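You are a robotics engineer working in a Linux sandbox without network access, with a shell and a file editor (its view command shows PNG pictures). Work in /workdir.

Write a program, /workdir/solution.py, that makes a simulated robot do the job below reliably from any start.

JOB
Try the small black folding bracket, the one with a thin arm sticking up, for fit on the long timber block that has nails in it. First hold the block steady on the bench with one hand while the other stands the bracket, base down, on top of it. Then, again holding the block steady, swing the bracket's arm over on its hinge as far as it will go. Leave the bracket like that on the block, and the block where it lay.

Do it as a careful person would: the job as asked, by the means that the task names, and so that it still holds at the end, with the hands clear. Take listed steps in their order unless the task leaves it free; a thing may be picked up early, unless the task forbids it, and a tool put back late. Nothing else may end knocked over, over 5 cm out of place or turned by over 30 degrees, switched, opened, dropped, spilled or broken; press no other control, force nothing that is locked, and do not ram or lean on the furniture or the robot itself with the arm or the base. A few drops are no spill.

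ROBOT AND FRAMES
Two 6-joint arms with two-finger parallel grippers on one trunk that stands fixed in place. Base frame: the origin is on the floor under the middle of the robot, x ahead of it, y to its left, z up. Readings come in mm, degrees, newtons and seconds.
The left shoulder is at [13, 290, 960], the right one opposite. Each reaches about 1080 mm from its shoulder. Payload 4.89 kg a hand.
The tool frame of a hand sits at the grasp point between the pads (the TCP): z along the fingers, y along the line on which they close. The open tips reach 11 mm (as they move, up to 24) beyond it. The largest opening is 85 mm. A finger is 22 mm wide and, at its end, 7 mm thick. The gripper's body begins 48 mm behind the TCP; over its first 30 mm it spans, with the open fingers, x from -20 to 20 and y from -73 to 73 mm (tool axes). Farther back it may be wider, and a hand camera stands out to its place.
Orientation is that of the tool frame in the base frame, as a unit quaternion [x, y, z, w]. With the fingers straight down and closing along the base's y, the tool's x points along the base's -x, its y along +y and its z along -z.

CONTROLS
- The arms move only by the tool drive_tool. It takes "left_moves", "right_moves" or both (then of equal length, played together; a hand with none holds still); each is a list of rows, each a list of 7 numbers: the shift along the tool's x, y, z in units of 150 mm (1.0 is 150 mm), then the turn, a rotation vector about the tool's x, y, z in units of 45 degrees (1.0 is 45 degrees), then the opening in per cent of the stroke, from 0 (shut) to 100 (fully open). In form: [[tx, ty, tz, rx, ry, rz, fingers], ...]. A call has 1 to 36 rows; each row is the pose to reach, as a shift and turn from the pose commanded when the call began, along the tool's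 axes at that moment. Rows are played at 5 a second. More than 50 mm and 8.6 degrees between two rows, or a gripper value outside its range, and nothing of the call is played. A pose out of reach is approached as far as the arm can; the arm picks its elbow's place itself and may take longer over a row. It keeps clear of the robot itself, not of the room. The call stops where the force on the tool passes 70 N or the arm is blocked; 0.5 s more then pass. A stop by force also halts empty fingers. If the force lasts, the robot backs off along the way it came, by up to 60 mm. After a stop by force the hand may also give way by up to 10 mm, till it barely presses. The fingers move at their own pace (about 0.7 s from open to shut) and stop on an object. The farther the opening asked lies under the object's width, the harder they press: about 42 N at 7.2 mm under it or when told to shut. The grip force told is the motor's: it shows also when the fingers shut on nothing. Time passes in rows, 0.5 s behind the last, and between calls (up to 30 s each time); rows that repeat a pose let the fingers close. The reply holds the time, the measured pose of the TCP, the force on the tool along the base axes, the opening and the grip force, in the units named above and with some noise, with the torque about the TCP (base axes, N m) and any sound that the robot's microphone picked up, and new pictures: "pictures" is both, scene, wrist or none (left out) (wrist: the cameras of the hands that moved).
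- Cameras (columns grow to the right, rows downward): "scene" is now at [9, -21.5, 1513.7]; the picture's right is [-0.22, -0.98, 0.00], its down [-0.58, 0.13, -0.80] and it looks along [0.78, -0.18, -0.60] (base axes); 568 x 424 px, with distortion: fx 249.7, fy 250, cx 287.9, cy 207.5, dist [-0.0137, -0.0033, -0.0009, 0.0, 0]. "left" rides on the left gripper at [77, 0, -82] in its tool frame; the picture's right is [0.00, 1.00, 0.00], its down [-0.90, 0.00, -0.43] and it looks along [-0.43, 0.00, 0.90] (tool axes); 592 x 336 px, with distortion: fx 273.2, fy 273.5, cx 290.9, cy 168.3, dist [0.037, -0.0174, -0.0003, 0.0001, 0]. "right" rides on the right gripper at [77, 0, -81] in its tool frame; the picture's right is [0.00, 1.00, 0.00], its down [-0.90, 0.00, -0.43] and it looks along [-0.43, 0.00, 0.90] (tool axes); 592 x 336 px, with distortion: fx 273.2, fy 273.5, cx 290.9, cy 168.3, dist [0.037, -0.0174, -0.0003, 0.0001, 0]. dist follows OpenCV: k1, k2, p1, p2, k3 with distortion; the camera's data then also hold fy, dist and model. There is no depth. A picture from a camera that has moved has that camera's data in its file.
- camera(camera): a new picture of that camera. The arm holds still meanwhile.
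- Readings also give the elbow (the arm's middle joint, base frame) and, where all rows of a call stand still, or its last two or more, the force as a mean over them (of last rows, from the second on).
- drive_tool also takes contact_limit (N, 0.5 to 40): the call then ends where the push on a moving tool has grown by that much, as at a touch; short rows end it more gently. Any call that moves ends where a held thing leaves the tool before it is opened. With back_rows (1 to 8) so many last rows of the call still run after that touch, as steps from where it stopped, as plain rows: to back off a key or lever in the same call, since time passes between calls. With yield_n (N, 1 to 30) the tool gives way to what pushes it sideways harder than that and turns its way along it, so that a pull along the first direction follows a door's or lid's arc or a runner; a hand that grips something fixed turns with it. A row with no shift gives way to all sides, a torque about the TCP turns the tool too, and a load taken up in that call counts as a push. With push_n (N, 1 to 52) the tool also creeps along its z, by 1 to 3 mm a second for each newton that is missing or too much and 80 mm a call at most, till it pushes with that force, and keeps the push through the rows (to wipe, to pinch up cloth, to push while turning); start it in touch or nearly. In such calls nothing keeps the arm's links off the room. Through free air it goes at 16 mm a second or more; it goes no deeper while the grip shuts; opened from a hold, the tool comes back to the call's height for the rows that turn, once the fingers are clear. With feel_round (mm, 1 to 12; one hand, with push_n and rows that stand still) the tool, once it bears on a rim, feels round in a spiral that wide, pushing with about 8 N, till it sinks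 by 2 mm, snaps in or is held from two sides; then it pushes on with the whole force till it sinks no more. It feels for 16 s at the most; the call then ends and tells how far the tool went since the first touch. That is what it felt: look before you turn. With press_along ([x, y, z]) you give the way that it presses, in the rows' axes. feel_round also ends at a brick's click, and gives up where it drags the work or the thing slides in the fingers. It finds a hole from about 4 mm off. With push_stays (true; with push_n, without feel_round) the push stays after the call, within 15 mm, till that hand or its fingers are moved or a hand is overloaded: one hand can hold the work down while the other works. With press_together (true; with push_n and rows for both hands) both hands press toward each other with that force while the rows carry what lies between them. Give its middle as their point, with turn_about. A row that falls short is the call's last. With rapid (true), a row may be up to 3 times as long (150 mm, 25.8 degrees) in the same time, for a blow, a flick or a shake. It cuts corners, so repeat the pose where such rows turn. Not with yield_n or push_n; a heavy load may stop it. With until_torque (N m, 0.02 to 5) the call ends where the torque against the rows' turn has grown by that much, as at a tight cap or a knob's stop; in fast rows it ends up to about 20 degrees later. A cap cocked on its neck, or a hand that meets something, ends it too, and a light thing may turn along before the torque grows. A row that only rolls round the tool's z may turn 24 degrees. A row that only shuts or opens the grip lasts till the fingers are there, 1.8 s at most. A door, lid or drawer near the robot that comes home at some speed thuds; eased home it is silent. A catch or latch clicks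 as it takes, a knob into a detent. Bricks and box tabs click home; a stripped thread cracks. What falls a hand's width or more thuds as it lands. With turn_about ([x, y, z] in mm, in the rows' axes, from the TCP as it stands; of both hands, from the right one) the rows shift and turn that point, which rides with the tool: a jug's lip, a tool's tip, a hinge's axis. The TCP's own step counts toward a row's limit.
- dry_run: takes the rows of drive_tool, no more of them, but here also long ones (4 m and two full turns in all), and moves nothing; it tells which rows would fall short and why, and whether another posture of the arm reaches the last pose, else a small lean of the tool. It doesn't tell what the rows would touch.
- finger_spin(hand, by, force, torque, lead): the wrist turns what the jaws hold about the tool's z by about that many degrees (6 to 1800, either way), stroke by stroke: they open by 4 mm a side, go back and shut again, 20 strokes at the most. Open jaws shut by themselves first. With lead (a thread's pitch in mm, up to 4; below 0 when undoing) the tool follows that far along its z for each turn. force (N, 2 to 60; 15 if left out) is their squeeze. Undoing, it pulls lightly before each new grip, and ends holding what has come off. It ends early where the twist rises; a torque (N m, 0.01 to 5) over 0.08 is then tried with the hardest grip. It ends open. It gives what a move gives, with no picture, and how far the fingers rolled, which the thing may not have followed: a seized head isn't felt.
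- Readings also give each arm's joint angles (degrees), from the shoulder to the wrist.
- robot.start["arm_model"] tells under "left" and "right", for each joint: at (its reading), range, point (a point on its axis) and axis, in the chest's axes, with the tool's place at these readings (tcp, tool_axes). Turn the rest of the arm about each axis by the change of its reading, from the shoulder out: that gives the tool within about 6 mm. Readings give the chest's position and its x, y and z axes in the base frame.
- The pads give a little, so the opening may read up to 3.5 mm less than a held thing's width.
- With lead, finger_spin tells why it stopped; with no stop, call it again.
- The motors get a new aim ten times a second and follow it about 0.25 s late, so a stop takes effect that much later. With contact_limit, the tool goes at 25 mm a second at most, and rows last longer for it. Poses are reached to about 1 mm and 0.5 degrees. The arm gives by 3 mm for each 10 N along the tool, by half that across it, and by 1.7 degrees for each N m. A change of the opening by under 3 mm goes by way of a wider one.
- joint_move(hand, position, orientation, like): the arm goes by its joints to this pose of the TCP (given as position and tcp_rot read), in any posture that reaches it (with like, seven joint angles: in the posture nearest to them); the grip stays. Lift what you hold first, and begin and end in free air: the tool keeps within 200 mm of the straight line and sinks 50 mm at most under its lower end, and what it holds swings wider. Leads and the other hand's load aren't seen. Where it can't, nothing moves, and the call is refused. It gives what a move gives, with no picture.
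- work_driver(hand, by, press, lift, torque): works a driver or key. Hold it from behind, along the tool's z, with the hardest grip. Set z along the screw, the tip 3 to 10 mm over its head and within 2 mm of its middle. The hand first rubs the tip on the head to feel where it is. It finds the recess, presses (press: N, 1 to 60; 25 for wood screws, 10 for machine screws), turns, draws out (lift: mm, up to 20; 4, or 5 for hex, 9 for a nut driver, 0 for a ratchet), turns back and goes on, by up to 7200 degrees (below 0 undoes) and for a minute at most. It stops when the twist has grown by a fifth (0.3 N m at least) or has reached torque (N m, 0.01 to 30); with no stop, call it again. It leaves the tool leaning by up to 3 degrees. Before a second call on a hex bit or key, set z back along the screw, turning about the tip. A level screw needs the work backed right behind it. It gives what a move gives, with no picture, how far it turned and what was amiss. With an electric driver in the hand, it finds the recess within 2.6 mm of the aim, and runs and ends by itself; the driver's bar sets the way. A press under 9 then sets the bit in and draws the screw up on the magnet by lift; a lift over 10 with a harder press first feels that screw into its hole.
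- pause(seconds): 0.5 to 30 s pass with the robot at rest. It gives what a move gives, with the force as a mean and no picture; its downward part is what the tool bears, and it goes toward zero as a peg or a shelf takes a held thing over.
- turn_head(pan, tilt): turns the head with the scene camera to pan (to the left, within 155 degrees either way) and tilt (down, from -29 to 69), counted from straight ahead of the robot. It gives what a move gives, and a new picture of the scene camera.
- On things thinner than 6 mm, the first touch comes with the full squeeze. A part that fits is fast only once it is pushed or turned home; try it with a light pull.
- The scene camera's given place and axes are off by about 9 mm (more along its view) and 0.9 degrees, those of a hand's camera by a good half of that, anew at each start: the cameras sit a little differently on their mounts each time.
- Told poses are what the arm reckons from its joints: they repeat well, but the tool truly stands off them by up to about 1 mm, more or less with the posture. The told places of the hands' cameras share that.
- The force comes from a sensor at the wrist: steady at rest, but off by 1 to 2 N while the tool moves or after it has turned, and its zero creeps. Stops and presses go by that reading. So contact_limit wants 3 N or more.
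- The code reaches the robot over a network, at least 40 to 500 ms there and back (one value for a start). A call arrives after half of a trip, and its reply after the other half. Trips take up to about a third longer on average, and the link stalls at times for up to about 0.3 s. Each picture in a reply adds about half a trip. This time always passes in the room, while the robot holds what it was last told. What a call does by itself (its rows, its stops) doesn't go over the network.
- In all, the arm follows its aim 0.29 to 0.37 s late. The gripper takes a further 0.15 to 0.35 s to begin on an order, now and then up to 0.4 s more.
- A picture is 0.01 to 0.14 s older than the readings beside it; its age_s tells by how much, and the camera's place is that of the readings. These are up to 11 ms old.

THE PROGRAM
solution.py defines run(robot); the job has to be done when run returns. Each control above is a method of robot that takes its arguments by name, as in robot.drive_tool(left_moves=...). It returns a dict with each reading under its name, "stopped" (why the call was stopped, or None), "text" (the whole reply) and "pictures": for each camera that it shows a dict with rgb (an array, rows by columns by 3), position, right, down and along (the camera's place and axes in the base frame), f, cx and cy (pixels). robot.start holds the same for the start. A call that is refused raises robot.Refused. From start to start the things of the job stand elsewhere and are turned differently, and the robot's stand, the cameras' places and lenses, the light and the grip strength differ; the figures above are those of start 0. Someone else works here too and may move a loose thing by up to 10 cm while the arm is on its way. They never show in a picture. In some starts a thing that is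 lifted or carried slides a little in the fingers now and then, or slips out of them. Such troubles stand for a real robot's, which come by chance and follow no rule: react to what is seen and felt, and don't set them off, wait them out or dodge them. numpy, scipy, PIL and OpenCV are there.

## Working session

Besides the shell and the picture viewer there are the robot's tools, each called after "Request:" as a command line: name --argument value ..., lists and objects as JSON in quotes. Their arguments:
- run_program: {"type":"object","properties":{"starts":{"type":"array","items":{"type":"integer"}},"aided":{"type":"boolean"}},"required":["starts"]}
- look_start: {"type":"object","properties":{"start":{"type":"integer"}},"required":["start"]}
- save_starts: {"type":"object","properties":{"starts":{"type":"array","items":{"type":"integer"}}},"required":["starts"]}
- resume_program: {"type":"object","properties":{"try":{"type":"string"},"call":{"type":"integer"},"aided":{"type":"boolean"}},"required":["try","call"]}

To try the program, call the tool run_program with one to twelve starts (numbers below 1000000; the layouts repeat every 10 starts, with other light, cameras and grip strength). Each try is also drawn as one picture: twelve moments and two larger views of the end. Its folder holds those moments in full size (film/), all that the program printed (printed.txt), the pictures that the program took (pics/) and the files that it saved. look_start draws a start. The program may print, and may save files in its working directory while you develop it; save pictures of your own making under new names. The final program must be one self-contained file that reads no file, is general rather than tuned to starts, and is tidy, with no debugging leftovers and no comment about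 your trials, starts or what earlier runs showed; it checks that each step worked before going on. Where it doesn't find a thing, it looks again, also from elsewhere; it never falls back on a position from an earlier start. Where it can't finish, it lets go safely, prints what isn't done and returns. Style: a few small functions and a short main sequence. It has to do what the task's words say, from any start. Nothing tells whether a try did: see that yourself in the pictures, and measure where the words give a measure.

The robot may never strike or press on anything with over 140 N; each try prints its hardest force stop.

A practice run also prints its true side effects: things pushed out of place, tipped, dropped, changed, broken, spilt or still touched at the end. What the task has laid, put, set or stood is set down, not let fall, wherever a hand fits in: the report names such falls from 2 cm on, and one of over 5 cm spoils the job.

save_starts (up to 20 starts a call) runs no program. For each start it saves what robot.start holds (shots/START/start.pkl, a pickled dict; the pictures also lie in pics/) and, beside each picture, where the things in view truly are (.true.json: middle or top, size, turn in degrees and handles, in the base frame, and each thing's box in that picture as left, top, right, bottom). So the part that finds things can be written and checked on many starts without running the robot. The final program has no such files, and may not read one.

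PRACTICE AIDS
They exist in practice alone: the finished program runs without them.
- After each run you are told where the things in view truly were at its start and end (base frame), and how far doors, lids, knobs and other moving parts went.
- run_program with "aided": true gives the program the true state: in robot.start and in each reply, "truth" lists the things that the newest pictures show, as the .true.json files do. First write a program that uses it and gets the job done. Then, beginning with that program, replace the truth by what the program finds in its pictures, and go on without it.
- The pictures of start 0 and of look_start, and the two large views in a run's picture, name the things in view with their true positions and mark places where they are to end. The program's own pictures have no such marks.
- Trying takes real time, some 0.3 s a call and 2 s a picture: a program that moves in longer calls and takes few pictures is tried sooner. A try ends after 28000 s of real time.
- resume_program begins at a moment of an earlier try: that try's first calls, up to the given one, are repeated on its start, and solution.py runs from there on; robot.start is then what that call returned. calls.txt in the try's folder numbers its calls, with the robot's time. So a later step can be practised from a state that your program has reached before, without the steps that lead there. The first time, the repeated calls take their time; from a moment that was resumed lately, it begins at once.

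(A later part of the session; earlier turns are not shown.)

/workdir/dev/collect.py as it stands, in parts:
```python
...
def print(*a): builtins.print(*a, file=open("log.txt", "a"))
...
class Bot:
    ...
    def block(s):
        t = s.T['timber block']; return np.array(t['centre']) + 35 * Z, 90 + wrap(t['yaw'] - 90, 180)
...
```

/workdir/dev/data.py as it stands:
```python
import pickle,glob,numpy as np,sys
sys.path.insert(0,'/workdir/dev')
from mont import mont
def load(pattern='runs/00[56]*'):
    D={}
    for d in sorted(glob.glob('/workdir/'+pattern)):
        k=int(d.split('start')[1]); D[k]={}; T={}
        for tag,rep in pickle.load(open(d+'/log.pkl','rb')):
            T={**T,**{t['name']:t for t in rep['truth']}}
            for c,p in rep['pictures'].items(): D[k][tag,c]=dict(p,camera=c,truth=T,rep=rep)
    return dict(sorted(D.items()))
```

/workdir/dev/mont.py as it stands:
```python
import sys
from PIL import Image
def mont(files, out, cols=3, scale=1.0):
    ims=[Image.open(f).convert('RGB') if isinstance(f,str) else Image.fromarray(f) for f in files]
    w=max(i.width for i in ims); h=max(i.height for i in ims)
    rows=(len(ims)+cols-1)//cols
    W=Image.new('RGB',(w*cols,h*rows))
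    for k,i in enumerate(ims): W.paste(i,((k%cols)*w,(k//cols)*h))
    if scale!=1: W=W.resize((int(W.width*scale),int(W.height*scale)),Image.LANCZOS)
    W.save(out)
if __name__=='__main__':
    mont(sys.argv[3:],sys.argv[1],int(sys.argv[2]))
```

View /workdir/m0.png

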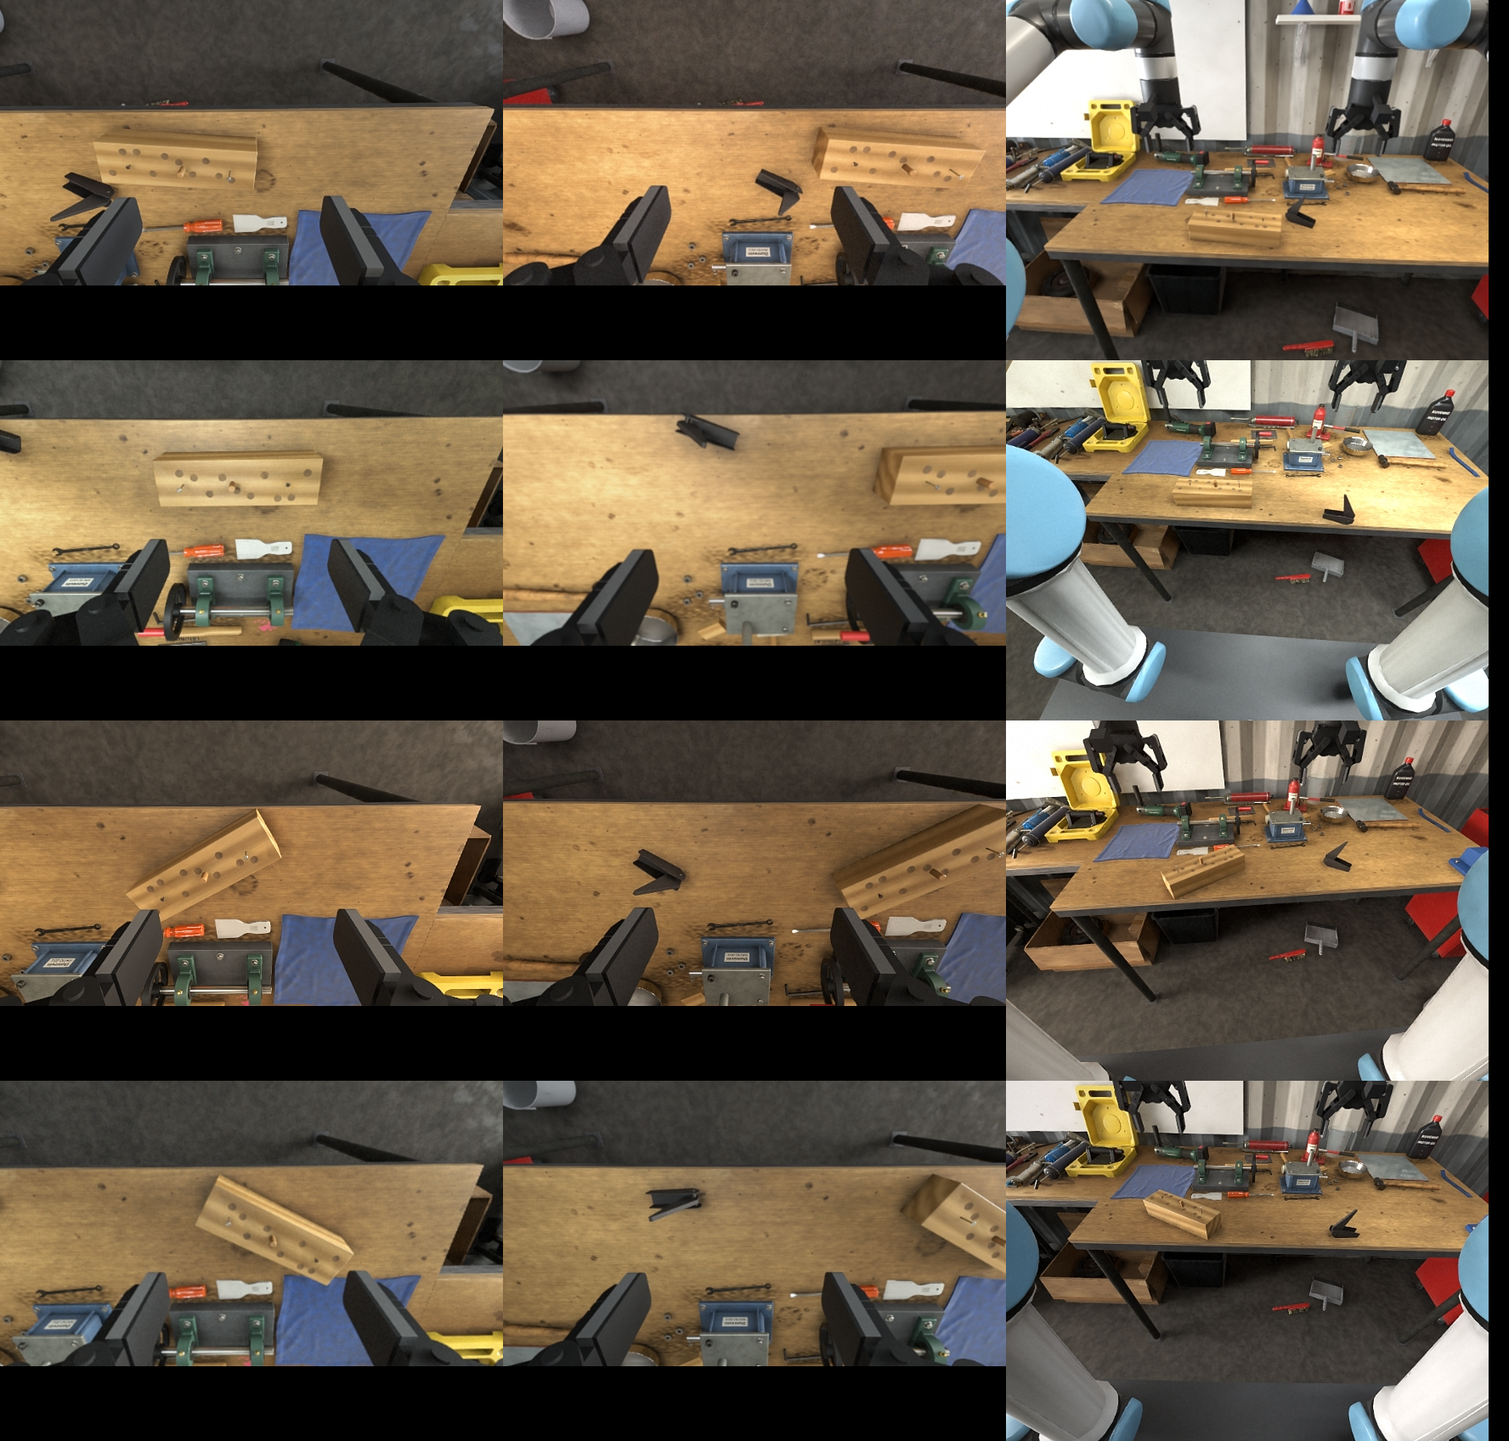

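View /workdir/m1.png

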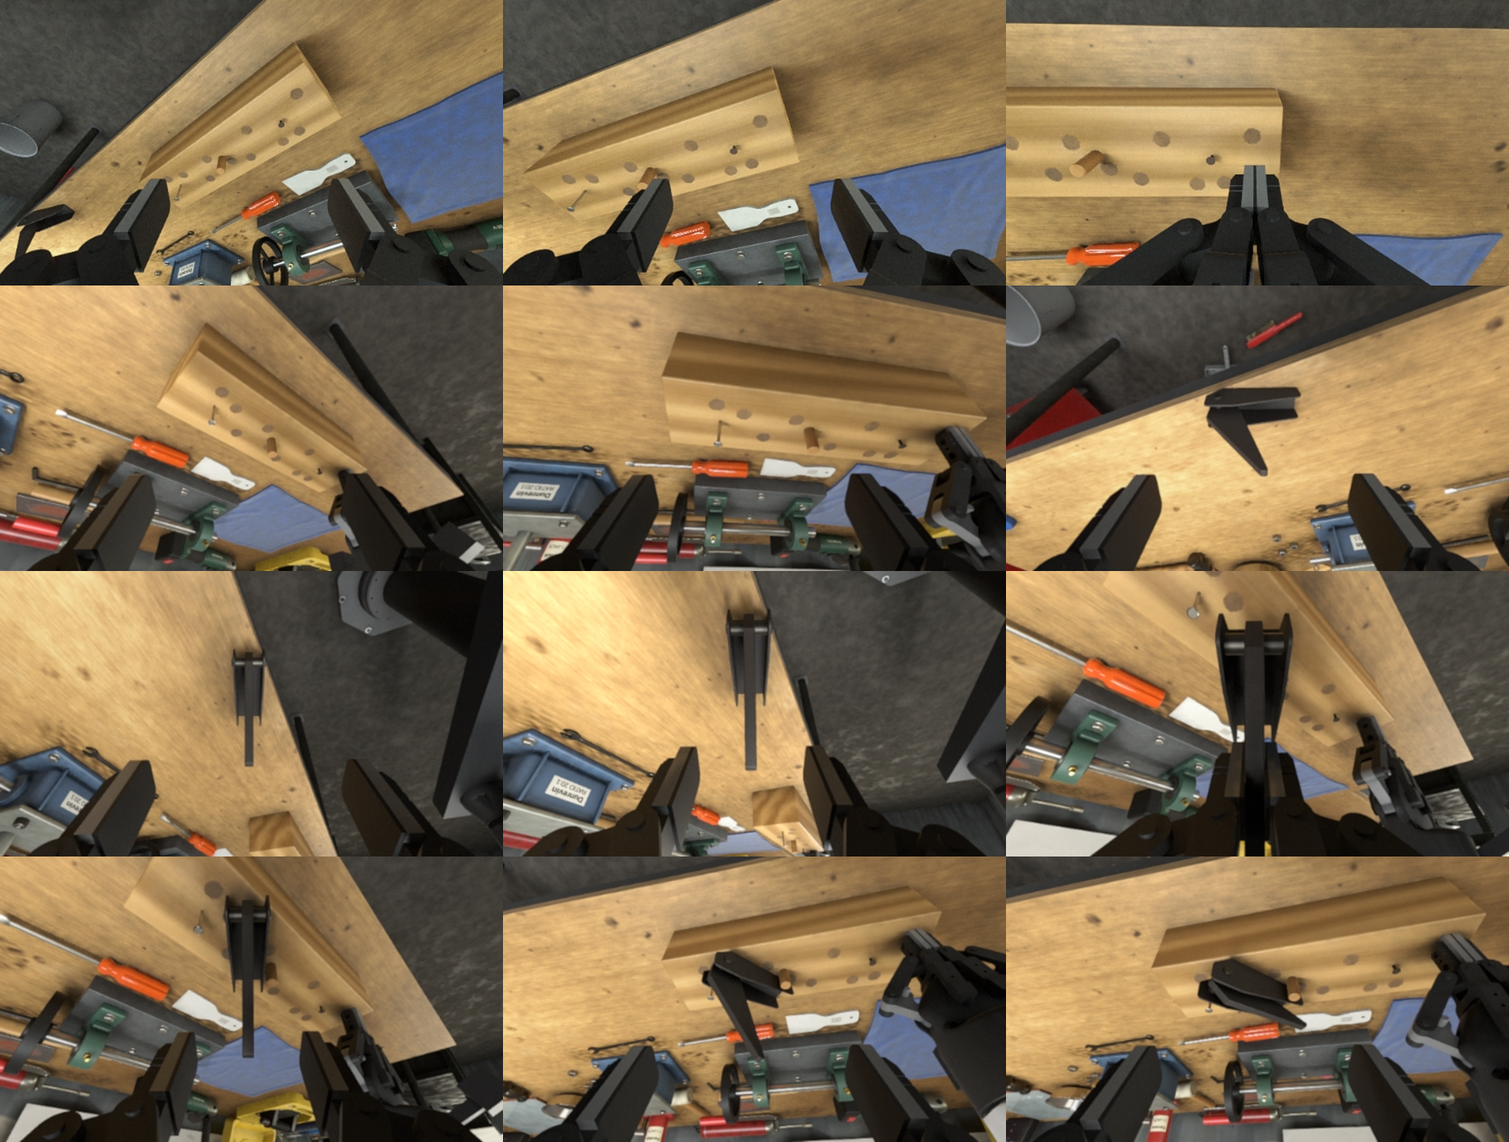

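```bash
cd /workdir; cat > dev/t2.py <<'EOF'
from data import *
import cv2
D=load()
def project(p,P):
    d=np.asarray(P,float)-p['position']
    z=d@p['along']; x=d@p['right']/z; y=d@p['down']/z
    k1,k2,p1,p2,k3=p['dist']; r=x*x+y*y; g=1+k1*r+k2*r*r+k3*r**3
    return np.stack([p['f']*(x*g+2*p1*x*y+p2*(r+2*x*x))+p['cx'],p['fy']*(y*g+p1*(r+2*y*y)+2*p2*x*y)+p['cy']],-1)
ims=[]
for k in D:
    p=D[k]['blockL1','left']; t=p['truth']['timber block']; a=np.radians(t['yaw']); c,s=np.cos(a),np.sin(a)
    u,v=np.meshgrid(np.arange(-165,165,2/3),np.arange(60,-60,-2/3))
    P=np.stack([t['centre'][0]+c*u-s*v,t['centre'][1]+s*u+c*v,u*0+1010],-1)
    uv=project(p,P).astype(np.float32)
    im=cv2.remap(p['rgb'],uv[...,0],uv[...,1],cv2.INTER_CUBIC); ims.append(im)
    if k in (0,2,3):
        g=np.log(im[...,:2].astype(np.float32).sum(-1)); r=cv2.GaussianBlur(g,(0,0),12)-cv2.GaussianBlur(g,(0,0),5)
        pk=(r==cv2.dilate(r,np.ones((15,15))))&(r>0.04)&(abs(u)<146)&(abs(v)<40)
        print(k,sorted((round(a),round(b),round(float(c),2)) for a,b,c in zip(u[pk],v[pk],r[pk])))
mont(ims,'m0.png',3)
print([(k,[round(D[k]['survey',c]['f']) for c in('left','right')]) for k in D])
EOF
python dev/t2.py
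```

```text
0 [(-120, -21, 0.05), (-103, 15, 0.15), (-98, -4, 0.09), (-87, -23, 0.05), (-76, -22, 0.05), (-76, 6, 0.16), (-52, -25, 0.24), (-52, 13, 0.04), (-26, 7, 0.15), (-25, -24, 0.05), (-7, -6, 0.21), (0, -20, 0.14), (3, 1, 0.17), (24, 12, 0.07), (26, -30, 0.19), (52, 9, 0.18), (54, -26, 0.06), (74, 11, 0.05), (76, -35, 0.13), (100, -1, 0.32), (102, -34, 0.18), (128, 14, 0.17), (140, -33, 0.56)]
2 [(-136, -21, 0.12), (-131, 19, 0.47), (-118, -11, 0.09), (-104, 21, 0.15), (-102, -3, 0.1), (-80, -16, 0.05), (-78, 13, 0.15), (-53, -19, 0.22), (-51, 21, 0.05), (-28, 13, 0.12), (-12, 1, 0.15), (-2, -9, 0.25), (4, 20, 0.04), (21, 19, 0.05), (24, -23, 0.18), (48, -20, 0.06), (50, 16, 0.18), (74, -28, 0.14), (76, 18, 0.04), (88, -4, 0.28), (100, -27, 0.18), (125, 20, 0.19), (128, -23, 0.06)]
3 [(-130, -17, 0.06), (-118, -11, 0.06), (-117, 21, 0.46), (-99, 24, 0.08), (-98, -1, 0.08), (-90, -7, 0.06), (-76, 15, 0.13), (-53, 24, 0.04), (-51, -15, 0.2), (-26, 17, 0.11), (-21, -3, 0.1), (-12, 4, 0.09), (0, -7, 0.22), (25, -19, 0.18), (25, 22, 0.05), (49, -17, 0.06), (50, 19, 0.18), (71, 21, 0.05), (75, -24, 0.13), (88, -1, 0.27), (100, -23, 0.18), (124, 23, 0.21), (126, -40, 0.11), (126, -19, 0.06), (137, -19, 0.06)]
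[(0, [273, 273]), (1, [273, 273]), (2, [273, 273]), (3, [273, 273]), (4, [273, 273]), (5, [273, 273]), (6, [273, 273]), (7, [273, 273]), (8, [273, 273]), (9, [273, 273]), (11, [273, 273]), (14, [273, 273]), (15, [273, 273]), (17, [273, 273]), (18, [273, 273])]
```

View /workdir/m0.png

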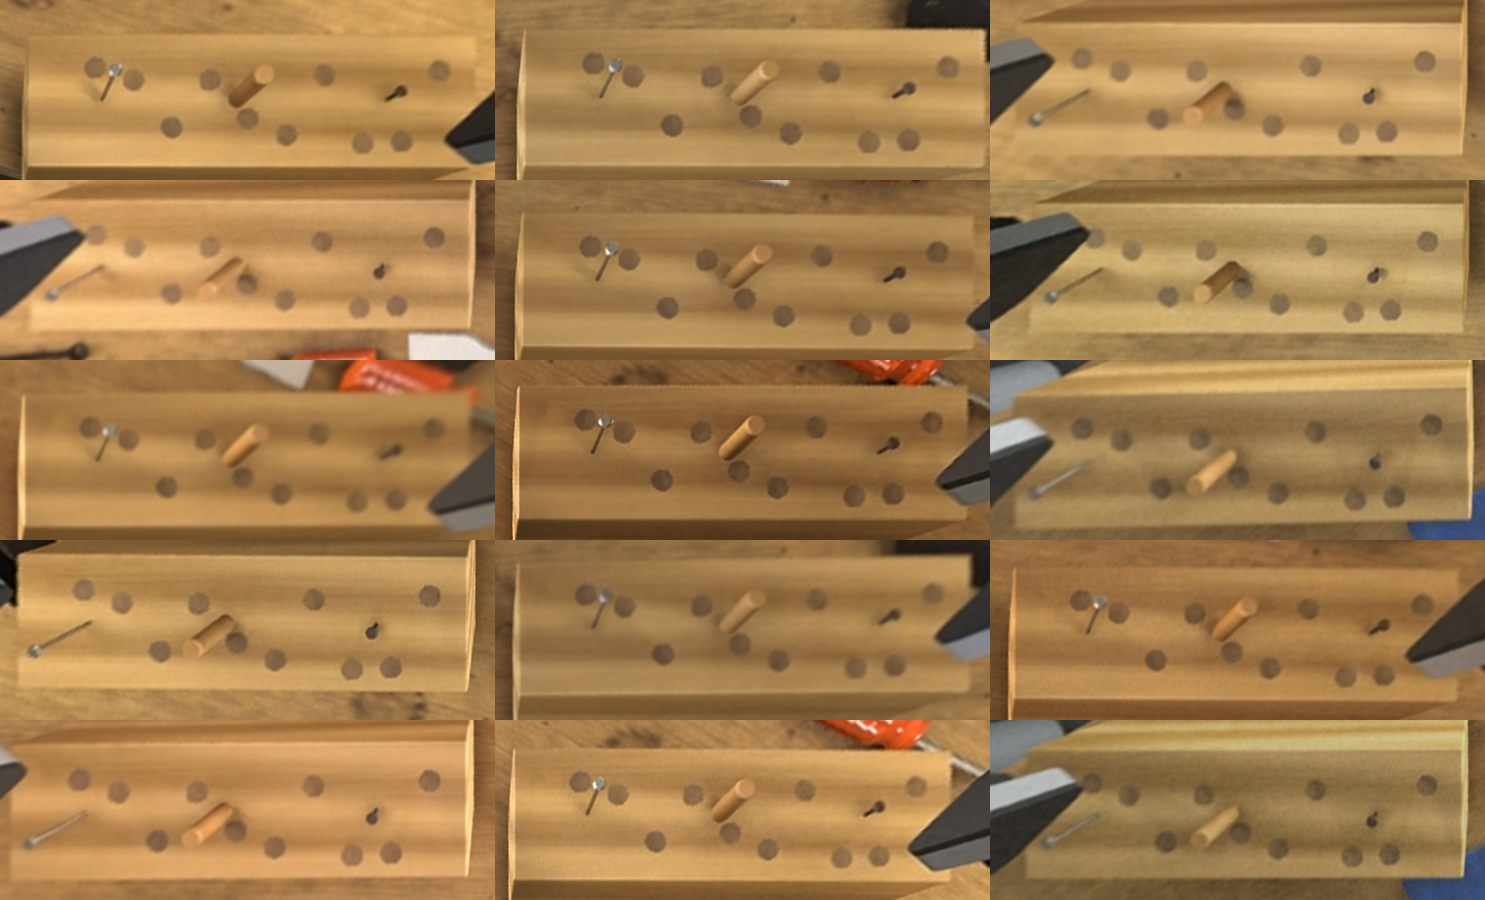

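```bash
cd /workdir; cat > dev/vision.py <<'EOF'
from dataclasses import dataclass, replace

import cv2
import numpy as np
from scipy.optimize import least_squares
from scipy.spatial import cKDTree
from scipy.spatial.transform import Rotation

UP = np.array([0.0, 0.0, 1.0])
BENCH = 940.0
BLOCK_HEIGHT = 70.0
MARKS = np.array([(-104, 22, 0), (-78, 14, 0), (-52, -18, 0), (-27, 14, 0), (-1, -9, 0),
                  (25, -22, 0), (50, 17, 0), (75, -27, 0), (100, -26, 0), (125, 21, 0)], float)

PIVOT = np.array([-40.0, 0.0, 20.0])
WALL = [(-37, 0), (52, 0), (54.5, 19), (-21, 36), (-54, 36), (-54, 15)]
FLOOR = [(-37, 0), (52, 0), (52, 2), (-37, 2)]
PIN = [(-44, 16), (-36, 16), (-36, 24), (-44, 24)]
ARM = [(-52, 40), (-50, 20), (-40, 9), (-22, 10), (11, 116), (5.5, 116)]
HALF = [16.0, 14.0, 4.5]


def unit(heading):
    return np.array([np.cos(np.radians(heading)), np.sin(np.radians(heading)), 0.0])


def bearing(vector):
    return np.degrees(np.arctan2(vector[1], vector[0]))


def wrap(angle, period=360):
    return (angle + period / 2) % period - period / 2


def turn(rotation_vector):
    return Rotation.from_rotvec(rotation_vector, degrees=True)


@dataclass
class Pose:
    origin: np.ndarray
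    rotation: Rotation
    fold: float = 0.0

    def at(self, points):
        return self.rotation.apply(points) + self.origin

    def local(self, points):
        return self.rotation.inv().apply(points - self.origin)

    @property
    def heading(self):
        return bearing(self.rotation.apply([1, 0, 0]))


class View:
    """A hand camera's picture; mount is the running correction of that camera's told place."""

    def __init__(self, picture, opening, mount):
        self.told, self.opening, self.mount = picture, opening, mount
        self.rgb = picture["rgb"].astype(np.float32)
        self.red = cv2.GaussianBlur(self.rgb[..., 0], (0, 0), 0.7)

    def frame(self):
        axes = np.array([self.told[k] for k in ("right", "down", "along")])
        return self.told["position"] + self.mount[:3] @ axes, turn(self.mount[3:]).as_matrix() @ axes

    def project(self, points):
        position, axes = self.frame()
        x, y, z = np.moveaxis((points - position) @ axes.T, -1, 0)
        x, y = (np.clip(c / np.maximum(z, 1), -1.6, 1.6) for c in (x, y))
        k1, k2, p1, p2, k3 = self.told["dist"]
        r2 = x * x + y * y
        gain = 1 + r2 * (k1 + r2 * (k2 + r2 * k3))
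        u = x * gain + 2 * p1 * x * y + p2 * (r2 + 2 * x * x)
        v = y * gain + 2 * p2 * x * y + p1 * (r2 + 2 * y * y)
        return np.stack([self.told["f"] * u + self.told["cx"], self.told["fy"] * v + self.told["cy"]], -1)

    def shows(self, pixels):
        """Which pixels lie in the picture and clear of the hand's own fingers."""
        u, v = np.moveaxis(pixels, -1, 0)
        height, width = self.red.shape
        beside = np.abs(u - self.told["cx"]) / self.told["f"] > (self.opening / 2 - 6) / 125
        low = (v - self.told["cy"]) / self.told["fy"] > 0.1
        return (u > 2) & (u < width - 3) & (v > 2) & (v < height - 3) & ~(beside & low)

    def plane(self, height, step):
        """A square grid of points at this height, around what the camera looks at."""
        position, axes = self.frame()
        reach = (position[2] - height) / -axes[2, 2]
        span = np.arange(-1.2 * reach, 1.2 * reach, step)
        x, y = np.meshgrid(span, span)
        return position + reach * axes[2] + np.stack([x, y, 0 * x], -1)


def sample(image, pixels):
    return cv2.remap(image, pixels.astype(np.float32), None, cv2.INTER_LINEAR, borderMode=cv2.BORDER_REPLICATE)


def blur(image, sigma):
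    return cv2.GaussianBlur(image, (0, 0), sigma)


def peaks(score, allowed, size, most):
    rows, cols = np.nonzero(allowed & (score == cv2.dilate(score, np.ones((size, size)))))
    best = np.argsort(-score[rows, cols])[:most]
    return rows[best], cols[best]


def round_marks(view, height):
    """Places, at this height, of dark spots that are the size of the block's marks and have wood around them."""
    step = 1.5
    grid = view.plane(height, step)
    pixels = view.project(grid)
    red, green, blue = np.moveaxis(np.log(sample(view.rgb, pixels) + 10), -1, 0)
    shade = blur((red + green - blue) / 2, 4.5 / step)
    dy, dx = np.gradient(shade)
    (dyy, dxy), dxx = np.gradient(dy), np.gradient(dx, axis=1)
    score = (dxx + dyy) / 2 - np.hypot((dxx - dyy) / 2, dxy)
    wood = (blur(red - blue, 1) > 0.15) & (green > blue) & (red > green) & (red - green < 0.6)
    inside = ((pixels > 0) & (pixels < view.rgb.shape[1::-1])).all(-1)
    allowed = cv2.erode(np.uint8(inside & wood), np.ones((11, 11)), borderValue=0) > 0
    rows, cols = peaks(score, allowed & (score > MARK_MIN), 7, 60)
    r, c = rows, cols
    hess = np.moveaxis(np.array([[dxx[r, c], dxy[r, c]], [dxy[r, c], dyy[r, c]]]), -1, 0)
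    places = grid[rows, cols]
    places[:, :2] -= step * np.linalg.solve(hess, np.stack([dx[r, c], dy[r, c]], -1)[..., None])[..., 0]
    return places


MARK_MIN = 0.002


def match_marks(places):
    """The block's pose that brings most of its marks onto these places, with the pairs (mark, place)."""
    if len(places) < 5:
        return None, [], []
    spots, marks = places[:, 0] + 1j * places[:, 1], MARKS[:, 0] + 1j * MARKS[:, 1]
    a, b = np.nonzero(np.abs(marks[:, None] - marks) > 50)
    ratio = (spots[:, None] - spots)[..., None] / (marks[a] - marks[b])
    i, _, k = index = np.nonzero((np.abs(np.abs(ratio) - 1) < 0.06) & (a < b))
    if not len(i):
        return None, [], []
    trials = spots[i, None] + ratio[index][:, None] * (marks - marks[a[k], None])
    miss, nearest = cKDTree(places[:, :2]).query(np.stack([trials.real, trials.imag], -1))
    best = np.minimum(miss, 4).sum(1).argmin()
    found = np.flatnonzero(miss[best] < 3.5)
    heading = np.degrees(np.angle(ratio[index][best]))
    rotation = turn(heading * UP)
    seen = places[nearest[best, found]]
    return Pose((seen - rotation.apply(MARKS[found])).mean(0), rotation), found, seen


def adjust(block, sightings, mounts, top, top_doubt):
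    """Fit the block's pose and the cameras' mount corrections (in place) to all sightings of the marks."""
    def unpack(p):
        for mount, values in zip(mounts, p[4:].reshape(-1, 6)):
            mount[:] = values
        return Pose(p[:3].copy(), turn(p[3] * UP))

    def errors(p):
        pose = unpack(p)
        misses = [(view.project(pose.at(MARKS[found])) - pixels).ravel() / 0.6 for view, found, pixels in sightings]
        return np.concatenate([*misses, [(p[2] - top) / top_doubt], p[4:] / np.tile([4, 4, 4, 0.5, 0.5, 0.5], len(mounts))])

    start = np.concatenate([block.origin, [block.heading], *mounts])
    return unpack(least_squares(errors, start, loss="soft_l1", f_scale=1.5).x)
EOF
cat > dev/t3.py <<'EOF'
from data import *
import vision as V, time
from vision import *
D=load()
def true_block(p):
    t=p['truth']['timber block']; return Pose(np.array(t['centre'])+35*UP,turn(t['yaw']*UP))
def calibrate(k,tags=None,verbose=False):
    mounts={'left':np.zeros(6),'right':np.zeros(6)}; S=[]; block=None; n=[]
    for tag,c in tags or [('survey','left'),('survey','right'),('blockL1','left'),('blockL2','left'),('above','left'),('blockR1','right'),('blockR2','right')]:
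        p=D[k][tag,c]; v=View(p,p['rep'][c+'_gripper_width'],mounts[c])
        pl=round_marks(v,1010); pose,found,seen=match_marks(pl)
        T=true_block(p); ok=pose is not None and np.linalg.norm(pose.origin-T.origin)<30 and abs(wrap(pose.heading-T.heading))<5
        n.append(f"{len(found)}/{len(pl)}{'' if ok else '!'}")
        if ok and len(found)>=5:
            S.append((v,found,v.project(seen))); block=adjust(block or pose,S,list(mounts.values()),1010,0.7 if tag.startswith('blockR') else 4)
            if tag=='above': n.append(str(np.round(T.local(block.origin),1)))
    return block,mounts,S,n,T
if __name__=='__main__':
  res=[[] for _ in range(10)]; E=[]
  for k in D:
    t0=time.time(); block,mounts,S,n,T=calibrate(k)
    e=[*T.local(block.origin),wrap(block.heading-T.heading)]; E.append(e); rr=[]
    for v,found,pix in S:
        P=block.at(MARKS[found]); r=pix-v.project(P); rr.append(np.sqrt((r**2).mean()))
        J=np.stack([v.project(P+block.rotation.apply(d))-v.project(P) for d in np.eye(3)[:2]],-1)
        for f,d in zip(found,np.linalg.solve(J,r[...,None])[...,0]): res[f].append(d)
    print(k,*n,np.round(e,1),np.round(np.mean(rr),2),np.round(mounts['right'],1),round(time.time()-t0,1))
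  E=np.array(E); print(E.mean(0),E.std(0))
  m=E.mean(0); M=turn(m[3]*UP).apply(MARKS)[:,:2]+m[:2]+[np.median(r,0) for r in res]
  print([tuple(map(float,np.round(x,1))) for x in M]); print(np.round([np.std(r,0) for r in res],1).tolist())
EOF
python dev/t3.py
```

```text
Traceback (most recent call last):
  File "/workdir/dev/t3.py", line 21, in <module>
    t0=time.time(); block,mounts,S,n,T=calibrate(k)
                                       ~~~~~~~~~^^^
  File "/workdir/dev/t3.py", line 10, in calibrate
    p=D[k][tag,c]; v=View(p,p['rep'][c+'_gripper_width'],mounts[c])
                            ~~~~~~~~^^^^^^^^^^^^^^^^^^^^
KeyError: 'left_gripper_width'
```

```bash
cd /workdir; sed -i "s/p\['rep'\]\[c+'_gripper_width'\]/p['rep'].get(c+'_gripper_width',85)/" dev/t3.py; python dev/t3.py
```

```text
0 10/51 9/56 10/41 9/27 6/15 [-0.7 -0.6 -0. ] 9/35 9/40 [-1.2 -0.2 -0.2 -0.6] 0.69 [ 2.6 -0.6  5.5  0.1 -0.2  0.2] 0.6
1 10/42 9/58 10/36 9/28 6/13 [-1.5 -2.   0.4] 9/39 10/38 [-1.1 -2.2 -0.5 -0.3] 0.71 [-0.7  0.2 -3.2  0.  -0.2 -0. ] 0.5
2 10/53 8/60 10/30 10/16 7/13 [ 0.5 -1.8  0.1] 9/34 8/33 [-0.4 -1.2 -0.8 -0.9] 0.51 [-4.  -0.2 -5.1 -0.6 -0.3  1. ] 0.5
3 9/33 8/43 9/39 10/25 7/19 [ 2.6 -0.6 -1. ] 9/37 8/27 [ 0.9  0.1 -0.6 -0.4] 0.5 [ 2.   3.1 11.   0.3  0.5  0.1] 0.5
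4 10/48 6/50 10/27 9/15 6/12 [-2.  -0.3 -0.1] 9/28 10/27 [-2.  -0.6 -0.2 -0.8] 0.74 [-0.9 -0.5  0.7  0.2  0.4 -0.5] 0.6
5 10/39 6/48 9/24 8/16 7/9 [-0.1 -2.  -1.2] 9/33 9/27 [-0.4 -1.6 -0.6 -0.9] 0.51 [-0.2  2.8 12.3  0.1  0.1 -0.4] 0.6
6 10/60 6/60 10/43 9/28 6/20 [ 0.6  0.5 -1. ] 9/40 10/38 [-0.8  0.3 -0.1 -0. ] 0.69 [-2.9  0.1 -3.5 -0.2 -0.5 -0.5] 0.6
7 9/60 10/60 10/39 10/33 6/17 [-1.8 -1.2 -0.7] 9/44 9/42 [-1.9 -0.8 -0.5 -0.8] 0.54 [ 3.9 -0.4  5.8  0.6  0.   0.1] 0.5
8 9/34 6/44 9/17 10/15 7/12 [ 1.1 -1.9  2.2] 8/28 8/17 [ 0.2 -1.6 -0.1  0. ] 0.56 [ 5.9  0.6  3.3 -0.5 -0.1 -0.3] 0.5
9 10/48 9/60 10/37 10/21 7/12 [1.  0.1 1.5] 9/40 9/40 [ 0.   0.3 -0.2 -0.3] 0.56 [ 6.3  0.5  0.8  0.3 -0.5  0.3] 0.5
11 10/43 9/46 10/35 10/28 6/11 [-2.7 -0.9  2.4] 9/27 10/31 [-0.4 -1.6 -0.6 -0.2] 0.74 [ 3.6 -3.2  8.2 -0.  -0.3 -0.6] 0.5
14 10/60 6/40 10/42 10/24 7/21 [ 0.9 -1.8 -0.5] 9/21 10/24 [-0.  -1.5  0.2 -0.9] 0.79 [ 6.1 -5.1 10.6  0.  -0.3 -0.2] 0.5
15 10/60 6/57 10/34 9/19 7/10 [ 1.3 -2.1 -0.2] 9/30 8/24 [ 0.5 -1.5 -0.6 -0.9] 0.51 [  3.2   1.8 -11.7  -0.   -0.2   0. ] 0.5
17 9/41 9/60 10/28 10/23 6/9 [-1.7 -0.7  0. ] 9/34 9/38 [-1.7 -0.4 -0.2 -0.7] 0.6 [-1.4 -0.1  3.6  0.2 -1.  -0. ] 0.5
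18 9/32 4/48 10/17 9/17 7/11 [ 0.1  0.5 -2.2] 8/37 8/18 [ 0.5  0.5 -0.1  0.3] 0.58 [ 1.1 -2.6  8.3  0.3 -0.1 -0.1] 0.4
[-0.52019841 -0.78901568 -0.32746354 -0.48907514] [0.87526502 0.83368739 0.2801907  0.38781266]
[(-103.9, 22.2), (-78.4, 13.9), (-53.0, -18.4), (-27.0, 13.6), (-2.5, -11.8), (23.6, -23.0), (49.3, 16.5), (74.4, -28.1), (99.6, -27.3), (125.1, 18.5)]
[[0.7, 0.6], [0.6, 0.4], [0.3, 0.4], [0.6, 0.5], [0.5, 0.9], [0.5, 0.3], [0.3, 0.3], [0.3, 0.3], [0.3, 0.3], [0.4, 0.4]]
```

```bash
cd /workdir; python - <<'EOF'
import re
s=open('dev/vision.py').read()
s=re.sub(r'MARKS = np.array\(.*?float\)', '''MARKS = np.array([(-103.9, 22.2, 0), (-78.4, 13.9, 0), (-53.0, -18.4, 0), (-27.0, 13.6, 0), (-2.5, -11.8, 0),
                  (23.6, -23.0, 0), (49.3, 16.5, 0), (74.4, -28.1, 0), (99.6, -27.3, 0), (125.1, 18.5, 0)])''', s, flags=re.S, count=1)
s=s.replace('[4, 4, 4, 0.5, 0.5, 0.5]','[3.5, 3.5, 7, 0.5, 0.5, 0.5]')
open('dev/vision.py','w').write(s)
EOF
python dev/t3.py | tail -18 | cut -c1-200
```

```text
0 10/51 9/56 10/42 9/28 6/16 [ 0.4  0.2 -1. ] 9/35 9/42 [-0.6  0.8 -0.  -0.1] 0.33 [ 2.8 -0.1  4.5  0.  -0.1  0.2] 0.7
1 10/42 9/58 10/36 9/28 6/12 [-1.3 -1.   0.5] 9/38 10/38 [-0.7 -1.3 -0.4  0.3] 0.32 [-0.5  0.6 -4.1  0.  -0.1  0.1] 0.8
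2 10/53 8/60 10/31 10/17 7/13 [ 1.  -0.8  0.2] 9/34 8/33 [ 0.  -0.2 -0.8 -0.5] 0.34 [-3.6 -0.5 -5.5 -0.6 -0.3  1. ] 0.7
3 9/33 8/43 9/43 10/26 7/19 [ 2.6  0.2 -1.3] 9/35 8/26 [ 0.8  0.9 -1.  -0.1] 0.33 [ 1.6  2.6 11.3  0.3  0.5  0. ] 0.5
4 10/48 6/50 10/28 9/15 6/11 [-1.4  0.7  0. ] 9/27 10/26 [-1.4  0.5 -0.  -0.2] 0.35 [-1.1  0.1  0.1  0.1  0.5 -0.5] 0.5
5 10/39 6/48 9/24 8/15 7/9 [ 0.4 -1.3 -1.1] 9/32 8/27 [-0.1 -0.7 -0.7 -0.5] 0.37 [-0.2  2.2 12.5  0.1  0.2 -0.5] 0.6
6 10/60 6/60 10/43 9/27 6/19 [ 1.4  1.6 -1.4] 9/38 10/37 [-0.1  1.4  0.1  0.5] 0.44 [-2.9  0.6 -4.9 -0.2 -0.4 -0.5] 0.5
7 9/60 10/60 10/40 10/33 6/17 [-0.4 -0.4 -2.1] 9/41 9/38 [-1.4  0.1 -0.4 -0.3] 0.35 [ 4.3 -0.1  4.8  0.6  0.1  0.2] 0.6
8 9/34 6/44 10/18 10/15 7/12 [ 1.1 -1.1  1.1] 9/27 8/16 [ 0.5 -0.9 -0.2  0.5] 0.35 [ 6.1  0.4  3.4 -0.5 -0.  -0.3] 0.5
9 10/48 9/60 10/37 10/20 7/13 [0.8 1.2 0.3] 9/39 9/40 [ 0.4  1.2 -0.3  0.1] 0.29 [ 6.2  0.4  1.   0.3 -0.5  0.3] 0.5
11 10/43 9/46 10/34 10/28 6/12 [-3.   0.2  3.9] 9/26 10/32 [-0.  -0.7 -0.5  0.4] 0.39 [ 3.8 -3.   7.5 -0.  -0.2 -0.5] 0.5
14 10/60 6/40 10/43 10/24 7/22 [ 1.2 -0.8  0.2] 9/21 10/24 [ 0.5 -0.5  0.5 -0.3] 0.42 [ 5.9 -4.4 10.  -0.1 -0.3 -0.2] 0.5
15 10/60 6/57 10/33 9/18 7/9 [ 1.5 -1.1 -0.8] 9/33 8/24 [ 0.9 -0.5 -0.6 -0.4] 0.31 [  3.8   1.6 -12.   -0.   -0.1  -0. ] 0.5
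17 9/41 9/60 10/29 10/23 7/9 [-1.2  0.5 -0.1] 9/32 9/39 [-1.4  0.5 -0.1 -0.1] 0.43 [-1.1  0.1  2.6  0.2 -0.9  0. ] 0.5
18 9/32 4/48 9/17 10/18 7/11 [ 1.1  1.1 -0.6] 9/37 8/19 [ 1.   1.1 -0.   0.8] 0.36 [ 1.1 -2.7  8.6  0.4 -0.1 -0. ] 0.4
[-0.10053655  0.11293486 -0.31099456  0.00639903] [0.81029578 0.84062066 0.36419849 0.39985441]
[(-104.0, 22.3), (-78.6, 14.1), (-53.2, -18.3), (-27.2, 13.7), (-2.6, -11.8), (23.4, -22.9), (49.1, 16.6), (74.3, -28.0), (99.6, -27.1), (125.2, 18.6)]
[[0.6, 0.6], [0.5, 0.4], [0.3, 0.4], [0.6, 0.5], [0.6, 0.9], [0.4, 0.3], [0.3, 0.3], [0.3, 0.3], [0.3, 0.3], [0.4, 0.4]]
```

```bash
cd /workdir; python - <<'EOF'
s=open('dev/vision.py').read()
s=s.replace('self.red = cv2.GaussianBlur(self.rgb[..., 0], (0, 0), 0.7)','self.light = blur(self.rgb.max(-1), 0.7)').replace('self.red.shape','self.light.shape')
s+='''

def bracket_parts(pose):
    """Corners of the bracket's convex parts: arm, walls, floor and hinge pin."""
    w, i, a = HALF
    parts = [np.array([(x, y, z) for x, z in profile for y in sides], float) for profile, sides in
             ((ARM, (-a, a)), (WALL, (-w, -i)), (WALL, (i, w)), (FLOOR, (-w, w)), (PIN, (-w, w)))]
    parts[0] = turn([0, pose.fold, 0]).apply(parts[0] - PIVOT) + PIVOT
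    return [pose.at(part) for part in parts]


def outline(view, pose):
    """Points on the bracket's silhouette, as weights of its corners, with their pixels and outward normals."""
    corners = [view.project(part) for part in bracket_parts(pose)]
    flat, first, sides = np.concatenate(corners), 0, []
    for part in corners:
        a = cv2.convexHull(part.astype(np.float32), returnPoints=False)[:, 0] + first
        b = np.roll(a, -1)
        run = flat[b] - flat[a]
        length = np.linalg.norm(run, axis=1) + 1e-9
        sides.append((a, b, length, run[:, ::-1] * [1, -1] / length[:, None]))
        first += len(part)
    a, b, length, normals = map(np.concatenate, zip(*sides))
    counts = (length / max(2.5, length.sum() / 300) + 0.3).astype(int)
    side = np.repeat(np.arange(len(a)), counts)
    share = ((np.arange(len(side)) - (counts.cumsum() - counts)[side] + 0.5) / counts[side])[:, None]
    weights = np.eye(len(flat))[a[side]] * (1 - share) + np.eye(len(flat))[b[side]] * share
    pixels, normals = weights @ flat, normals[side]
    keep = np.ones(len(side), bool)
    for start, _, _, outward in sides:
        for gap in (0.5, 3):
            keep &= ((pixels + gap * normals) @ outward.T > (flat[start] * outward).sum(1)).any(1)
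    return weights[keep], pixels[keep], normals[keep]


def contrast(view, pixels, normals, gap):
    """From 0 to 1: how plainly it is black inside these points and light outside them."""
    inner, outer = (sample(view.light, np.atleast_3d(pixels + way * gap * normals).reshape(-1, *pixels.shape[-2:])) for way in (-1, 1))
    return np.clip((outer - inner) / (inner + 25), 0, 1) * view.shows(pixels)


def agreement(view, pose):
    """How well the picture bears out the bracket's outline at this pose, from 0 to 1."""
    _, pixels, normals = outline(view, pose)
    shown = max(view.shows(pixels).sum(), 0.6 * len(pixels))
    return contrast(view, pixels, normals, 2).sum() / shown if shown else 0.0


def edges(view, pose, reach):
    """For each outline point in view, the strongest dark-to-light step within reach pixels."""
    weights, pixels, normals = outline(view, pose)
    steps = np.arange(-reach - 1, reach + 1.1, 0.25)
    profile = sample(view.light, pixels[:, None] + steps[:, None] * normals[:, None])
    rise, steps = profile[:, 8:] - profile[:, :-8], steps[4:-4]
    best = (rise / (profile[:, :-8] + 150) * np.exp(-0.5 * (steps / reach) ** 2)).argmax(1)
    near = np.maximum(rise, 0) ** 2 * (np.abs(steps - steps[best, None]) < 1.6) + 1e-9
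    pixels = pixels + normals * ((near @ steps) / near.sum(1))[:, None]
    good = view.shows(pixels) & (rise.max(1) > 12)
    return weights[good], pixels[good], normals[good]


def fit_bracket(views, guess, doubt, reaches=(8, 5, 3, 2.5)):
    """Refine a pose; doubt is how far it may be off: along, across, up (mm), roll, pitch, yaw, fold (degrees)."""
    axes = turn(guess.heading * UP)

    def moved(p):
        shift, twist = axes.apply((p * doubt)[:6].reshape(2, 3))
        return Pose(guess.origin + shift, turn(twist) * guess.rotation, guess.fold + p[6] * doubt[6])

    def errors(p, matches):
        corners = np.concatenate(bracket_parts(moved(p)))
        misses = np.concatenate([((weights @ view.project(corners) - pixels) * normals).sum(1)
                                 for view, (weights, pixels, normals) in zip(views, matches)])
        return np.concatenate([0.5 * np.sign(misses) * np.sqrt(np.log1p(misses ** 2 / 0.5)), p])

    p = np.zeros(7)
    for reach in reaches:
        p = least_squares(errors, p, args=([edges(view, moved(p), reach) for view in views],), max_nfev=8).x
    return moved(p)


STANDING = np.array([10, 10, 0.7, 0.1, 0.1, 10, 5])


def search_bracket(view, height, near=None, radius=0, fold=0.0):
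    """The best pose of the bracket standing at this height: anywhere in view, or within radius of a place."""
    step = 4
    grid = view.plane(height + 18, step)
    pixels = view.project(grid)
    light = np.log(sample(view.light, pixels) + 10)
    allowed = view.shows(pixels)
    if near is not None:
        allowed &= np.linalg.norm((grid - near)[..., :2], axis=-1) < radius
    shifts = np.mgrid[-40:41:4, -40:41:4, 0:1].reshape(3, -1).T
    trials = []
    for seed in grid[peaks(blur(light, 40 / step) - blur(light, 10 / step), allowed, 13, 8)] - 18 * UP:
        moves = view.project(seed + 30 * UP + shifts) - view.project(seed + 30 * UP)
        gap = max(2, 4 * view.told["f"] / np.linalg.norm(seed - view.told["position"]))
        for heading in range(0, 360, 10):
            pose = Pose(seed, turn(heading * UP), fold)
            _, pixels, normals = outline(view, pose)
            if len(pixels):
                score = contrast(view, pixels + moves[:, None], normals, gap).mean(1)
                trials.append((score.max(), replace(pose, origin=seed + shifts[score.argmax()])))
    trials.sort(key=lambda trial: -trial[0])
    fits = [fit_bracket([view], pose, STANDING) for _, pose in trials[:6]]
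    return max(fits, key=lambda pose: agreement(view, pose), default=None)
'''
open('dev/vision.py','w').write(s)
EOF
cat > dev/t4.py <<'EOF'
from t3 import *
def true_br(p):
    t=p['truth']['folding bracket']; return Pose(np.array(t['centre'])-18*UP,turn(t['yaw']*UP),p['truth']['bracket arm']['now'])
def draw(v,pose,crop=90,sc=2):
    im=cv2.resize(v.rgb.astype(np.uint8),None,fx=sc,fy=sc,interpolation=cv2.INTER_CUBIC)
    _,px,_=outline(v,pose)
    for q,ok in zip(px,v.shows(px)): cv2.circle(im,tuple(np.round((q+0.5)*sc-0.5).astype(int)),1,(0,255,0) if ok else (255,0,0),-1)
    c=np.clip(px.mean(0),crop,np.array(v.light.shape[::-1])-crop).astype(int)*sc
    return im[c[1]-crop*sc:c[1]+crop*sc,c[0]-crop*sc:c[0]+crop*sc]
def err(T,pose): return np.round([*T.local(pose.origin),wrap(pose.heading-T.heading),pose.fold-T.fold],1)
def mk(k,tag,mounts,c='right'):
    p=D[k][tag,c]; return View(p,p['rep'].get(c+'_gripper_width',85),mounts[c]),true_br(p)
if __name__=='__main__':
  ims=[]
  for k in D:
    block,mounts,S,n,T=calibrate(k); out=[]
    for tag,m in [('survey',{'right':np.zeros(6)}),('side',mounts),('end',mounts),('pre',mounts),('placed',mounts)]:
        v,T=mk(k,tag,m); t0=time.time()
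        pose=search_bracket(v,T.origin[2]); e=err(T,pose)
        out.append(f"{tag} {np.hypot(*e[:2]):.1f} {e[3]:.0f} {e[4]:.0f} q{agreement(v,pose):.2f} |")
        if k in (0,5,8): ims.append(draw(v,pose))
    print(k,*out,round(time.time()-t0,1))
  mont(ims,'m0.png',5,0.9)
EOF
python dev/t4.py
```

```text
0 survey 3.3 -1 0 q0.96 | side 1.4 -0 0 q0.98 | end 0.6 -0 0 q0.71 | pre 1.1 -1 0 q0.71 | placed 1.0 -0 1 q0.96 | 1.2
1 survey 3.4 -1 2 q0.93 | side 0.7 -0 1 q0.91 | end 0.9 0 1 q0.64 | pre 2.0 -0 1 q0.71 | placed 0.7 -0 1 q0.83 | 1.4
2 survey 5.6 -1 2 q0.85 | side 0.3 -1 1 q0.89 | end 3.1 -0 4 q0.64 | pre 0.5 -0 5 q0.72 | placed 0.3 -1 0 q0.83 | 1.1
3 survey 7.2 0 -0 q0.85 | side 0.4 0 1 q0.93 | end 2.5 0 1 q0.75 | pre 1.4 0 8 q0.81 | placed 0.4 -0 1 q0.81 | 1.1
4 survey 7.3 0 0 q0.76 | side 0.2 0 0 q0.92 | end 1.0 -0 3 q0.62 | pre 2.5 0 6 q0.67 | placed 0.9 -1 0 q0.74 | 1.1
5 survey 6.6 1 1 q0.86 | side 0.9 0 1 q0.97 | end 1.0 0 2 q0.68 | pre 1.9 0 7 q0.78 | placed 1.0 -1 0 q0.76 | 1.1
6 survey 5.1 -0 2 q0.92 | side 2.8 -1 0 q0.97 | end 2.2 -1 1 q0.63 | pre 3.0 -0 0 q0.60 | placed 2.6 0 2 q0.72 | 1.6
7 survey 6.2 -0 0 q0.97 | side 1.7 0 1 q0.95 | end 1.0 -0 1 q0.76 | pre 1.2 -0 1 q0.79 | placed 0.6 -0 1 q0.94 | 1.2
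8 survey 9.8 1 1 q0.79 | side 2.8 0 1 q0.88 | end 1.5 -0 2 q0.49 | pre 1.4 -0 4 q0.54 | placed 3.1 0 0 q0.90 | 1.0
9 survey 12.3 -1 2 q0.91 | side 0.8 0 1 q0.99 | end 0.9 0 -1 q0.80 | pre 0.9 0 5 q0.82 | placed 0.3 -0 1 q0.91 | 1.1
11 survey 5.6 0 0 q0.96 | side 1.0 -0 1 q0.91 | end 0.9 -0 1 q0.72 | pre 1.6 0 1 q0.73 | placed 0.8 0 1 q0.83 | 1.4
14 survey 10.8 0 1 q0.84 | side 1.9 -0 0 q0.95 | end 1.1 0 0 q0.65 | pre 1.3 0 2 q0.71 | placed 1.9 -1 0 q0.74 | 1.1
15 survey 4.0 1 3 q0.66 | side 0.4 0 1 q0.97 | end 0.9 0 0 q0.68 | pre 2.3 0 8 q0.69 | placed 0.9 -1 0 q0.59 | 1.1
17 survey 8.0 -0 0 q0.98 | side 2.7 0 1 q0.98 | end 2.1 0 1 q0.71 | pre 2.3 -0 1 q0.74 | placed 1.3 0 1 q0.95 | 1.1
18 survey 5.1 1 -1 q0.80 | side 1.8 1 0 q0.88 | end 1.8 0 4 q0.49 | pre 3.3 0 5 q0.56 | placed 1.5 1 0 q0.92 | 1.0
```

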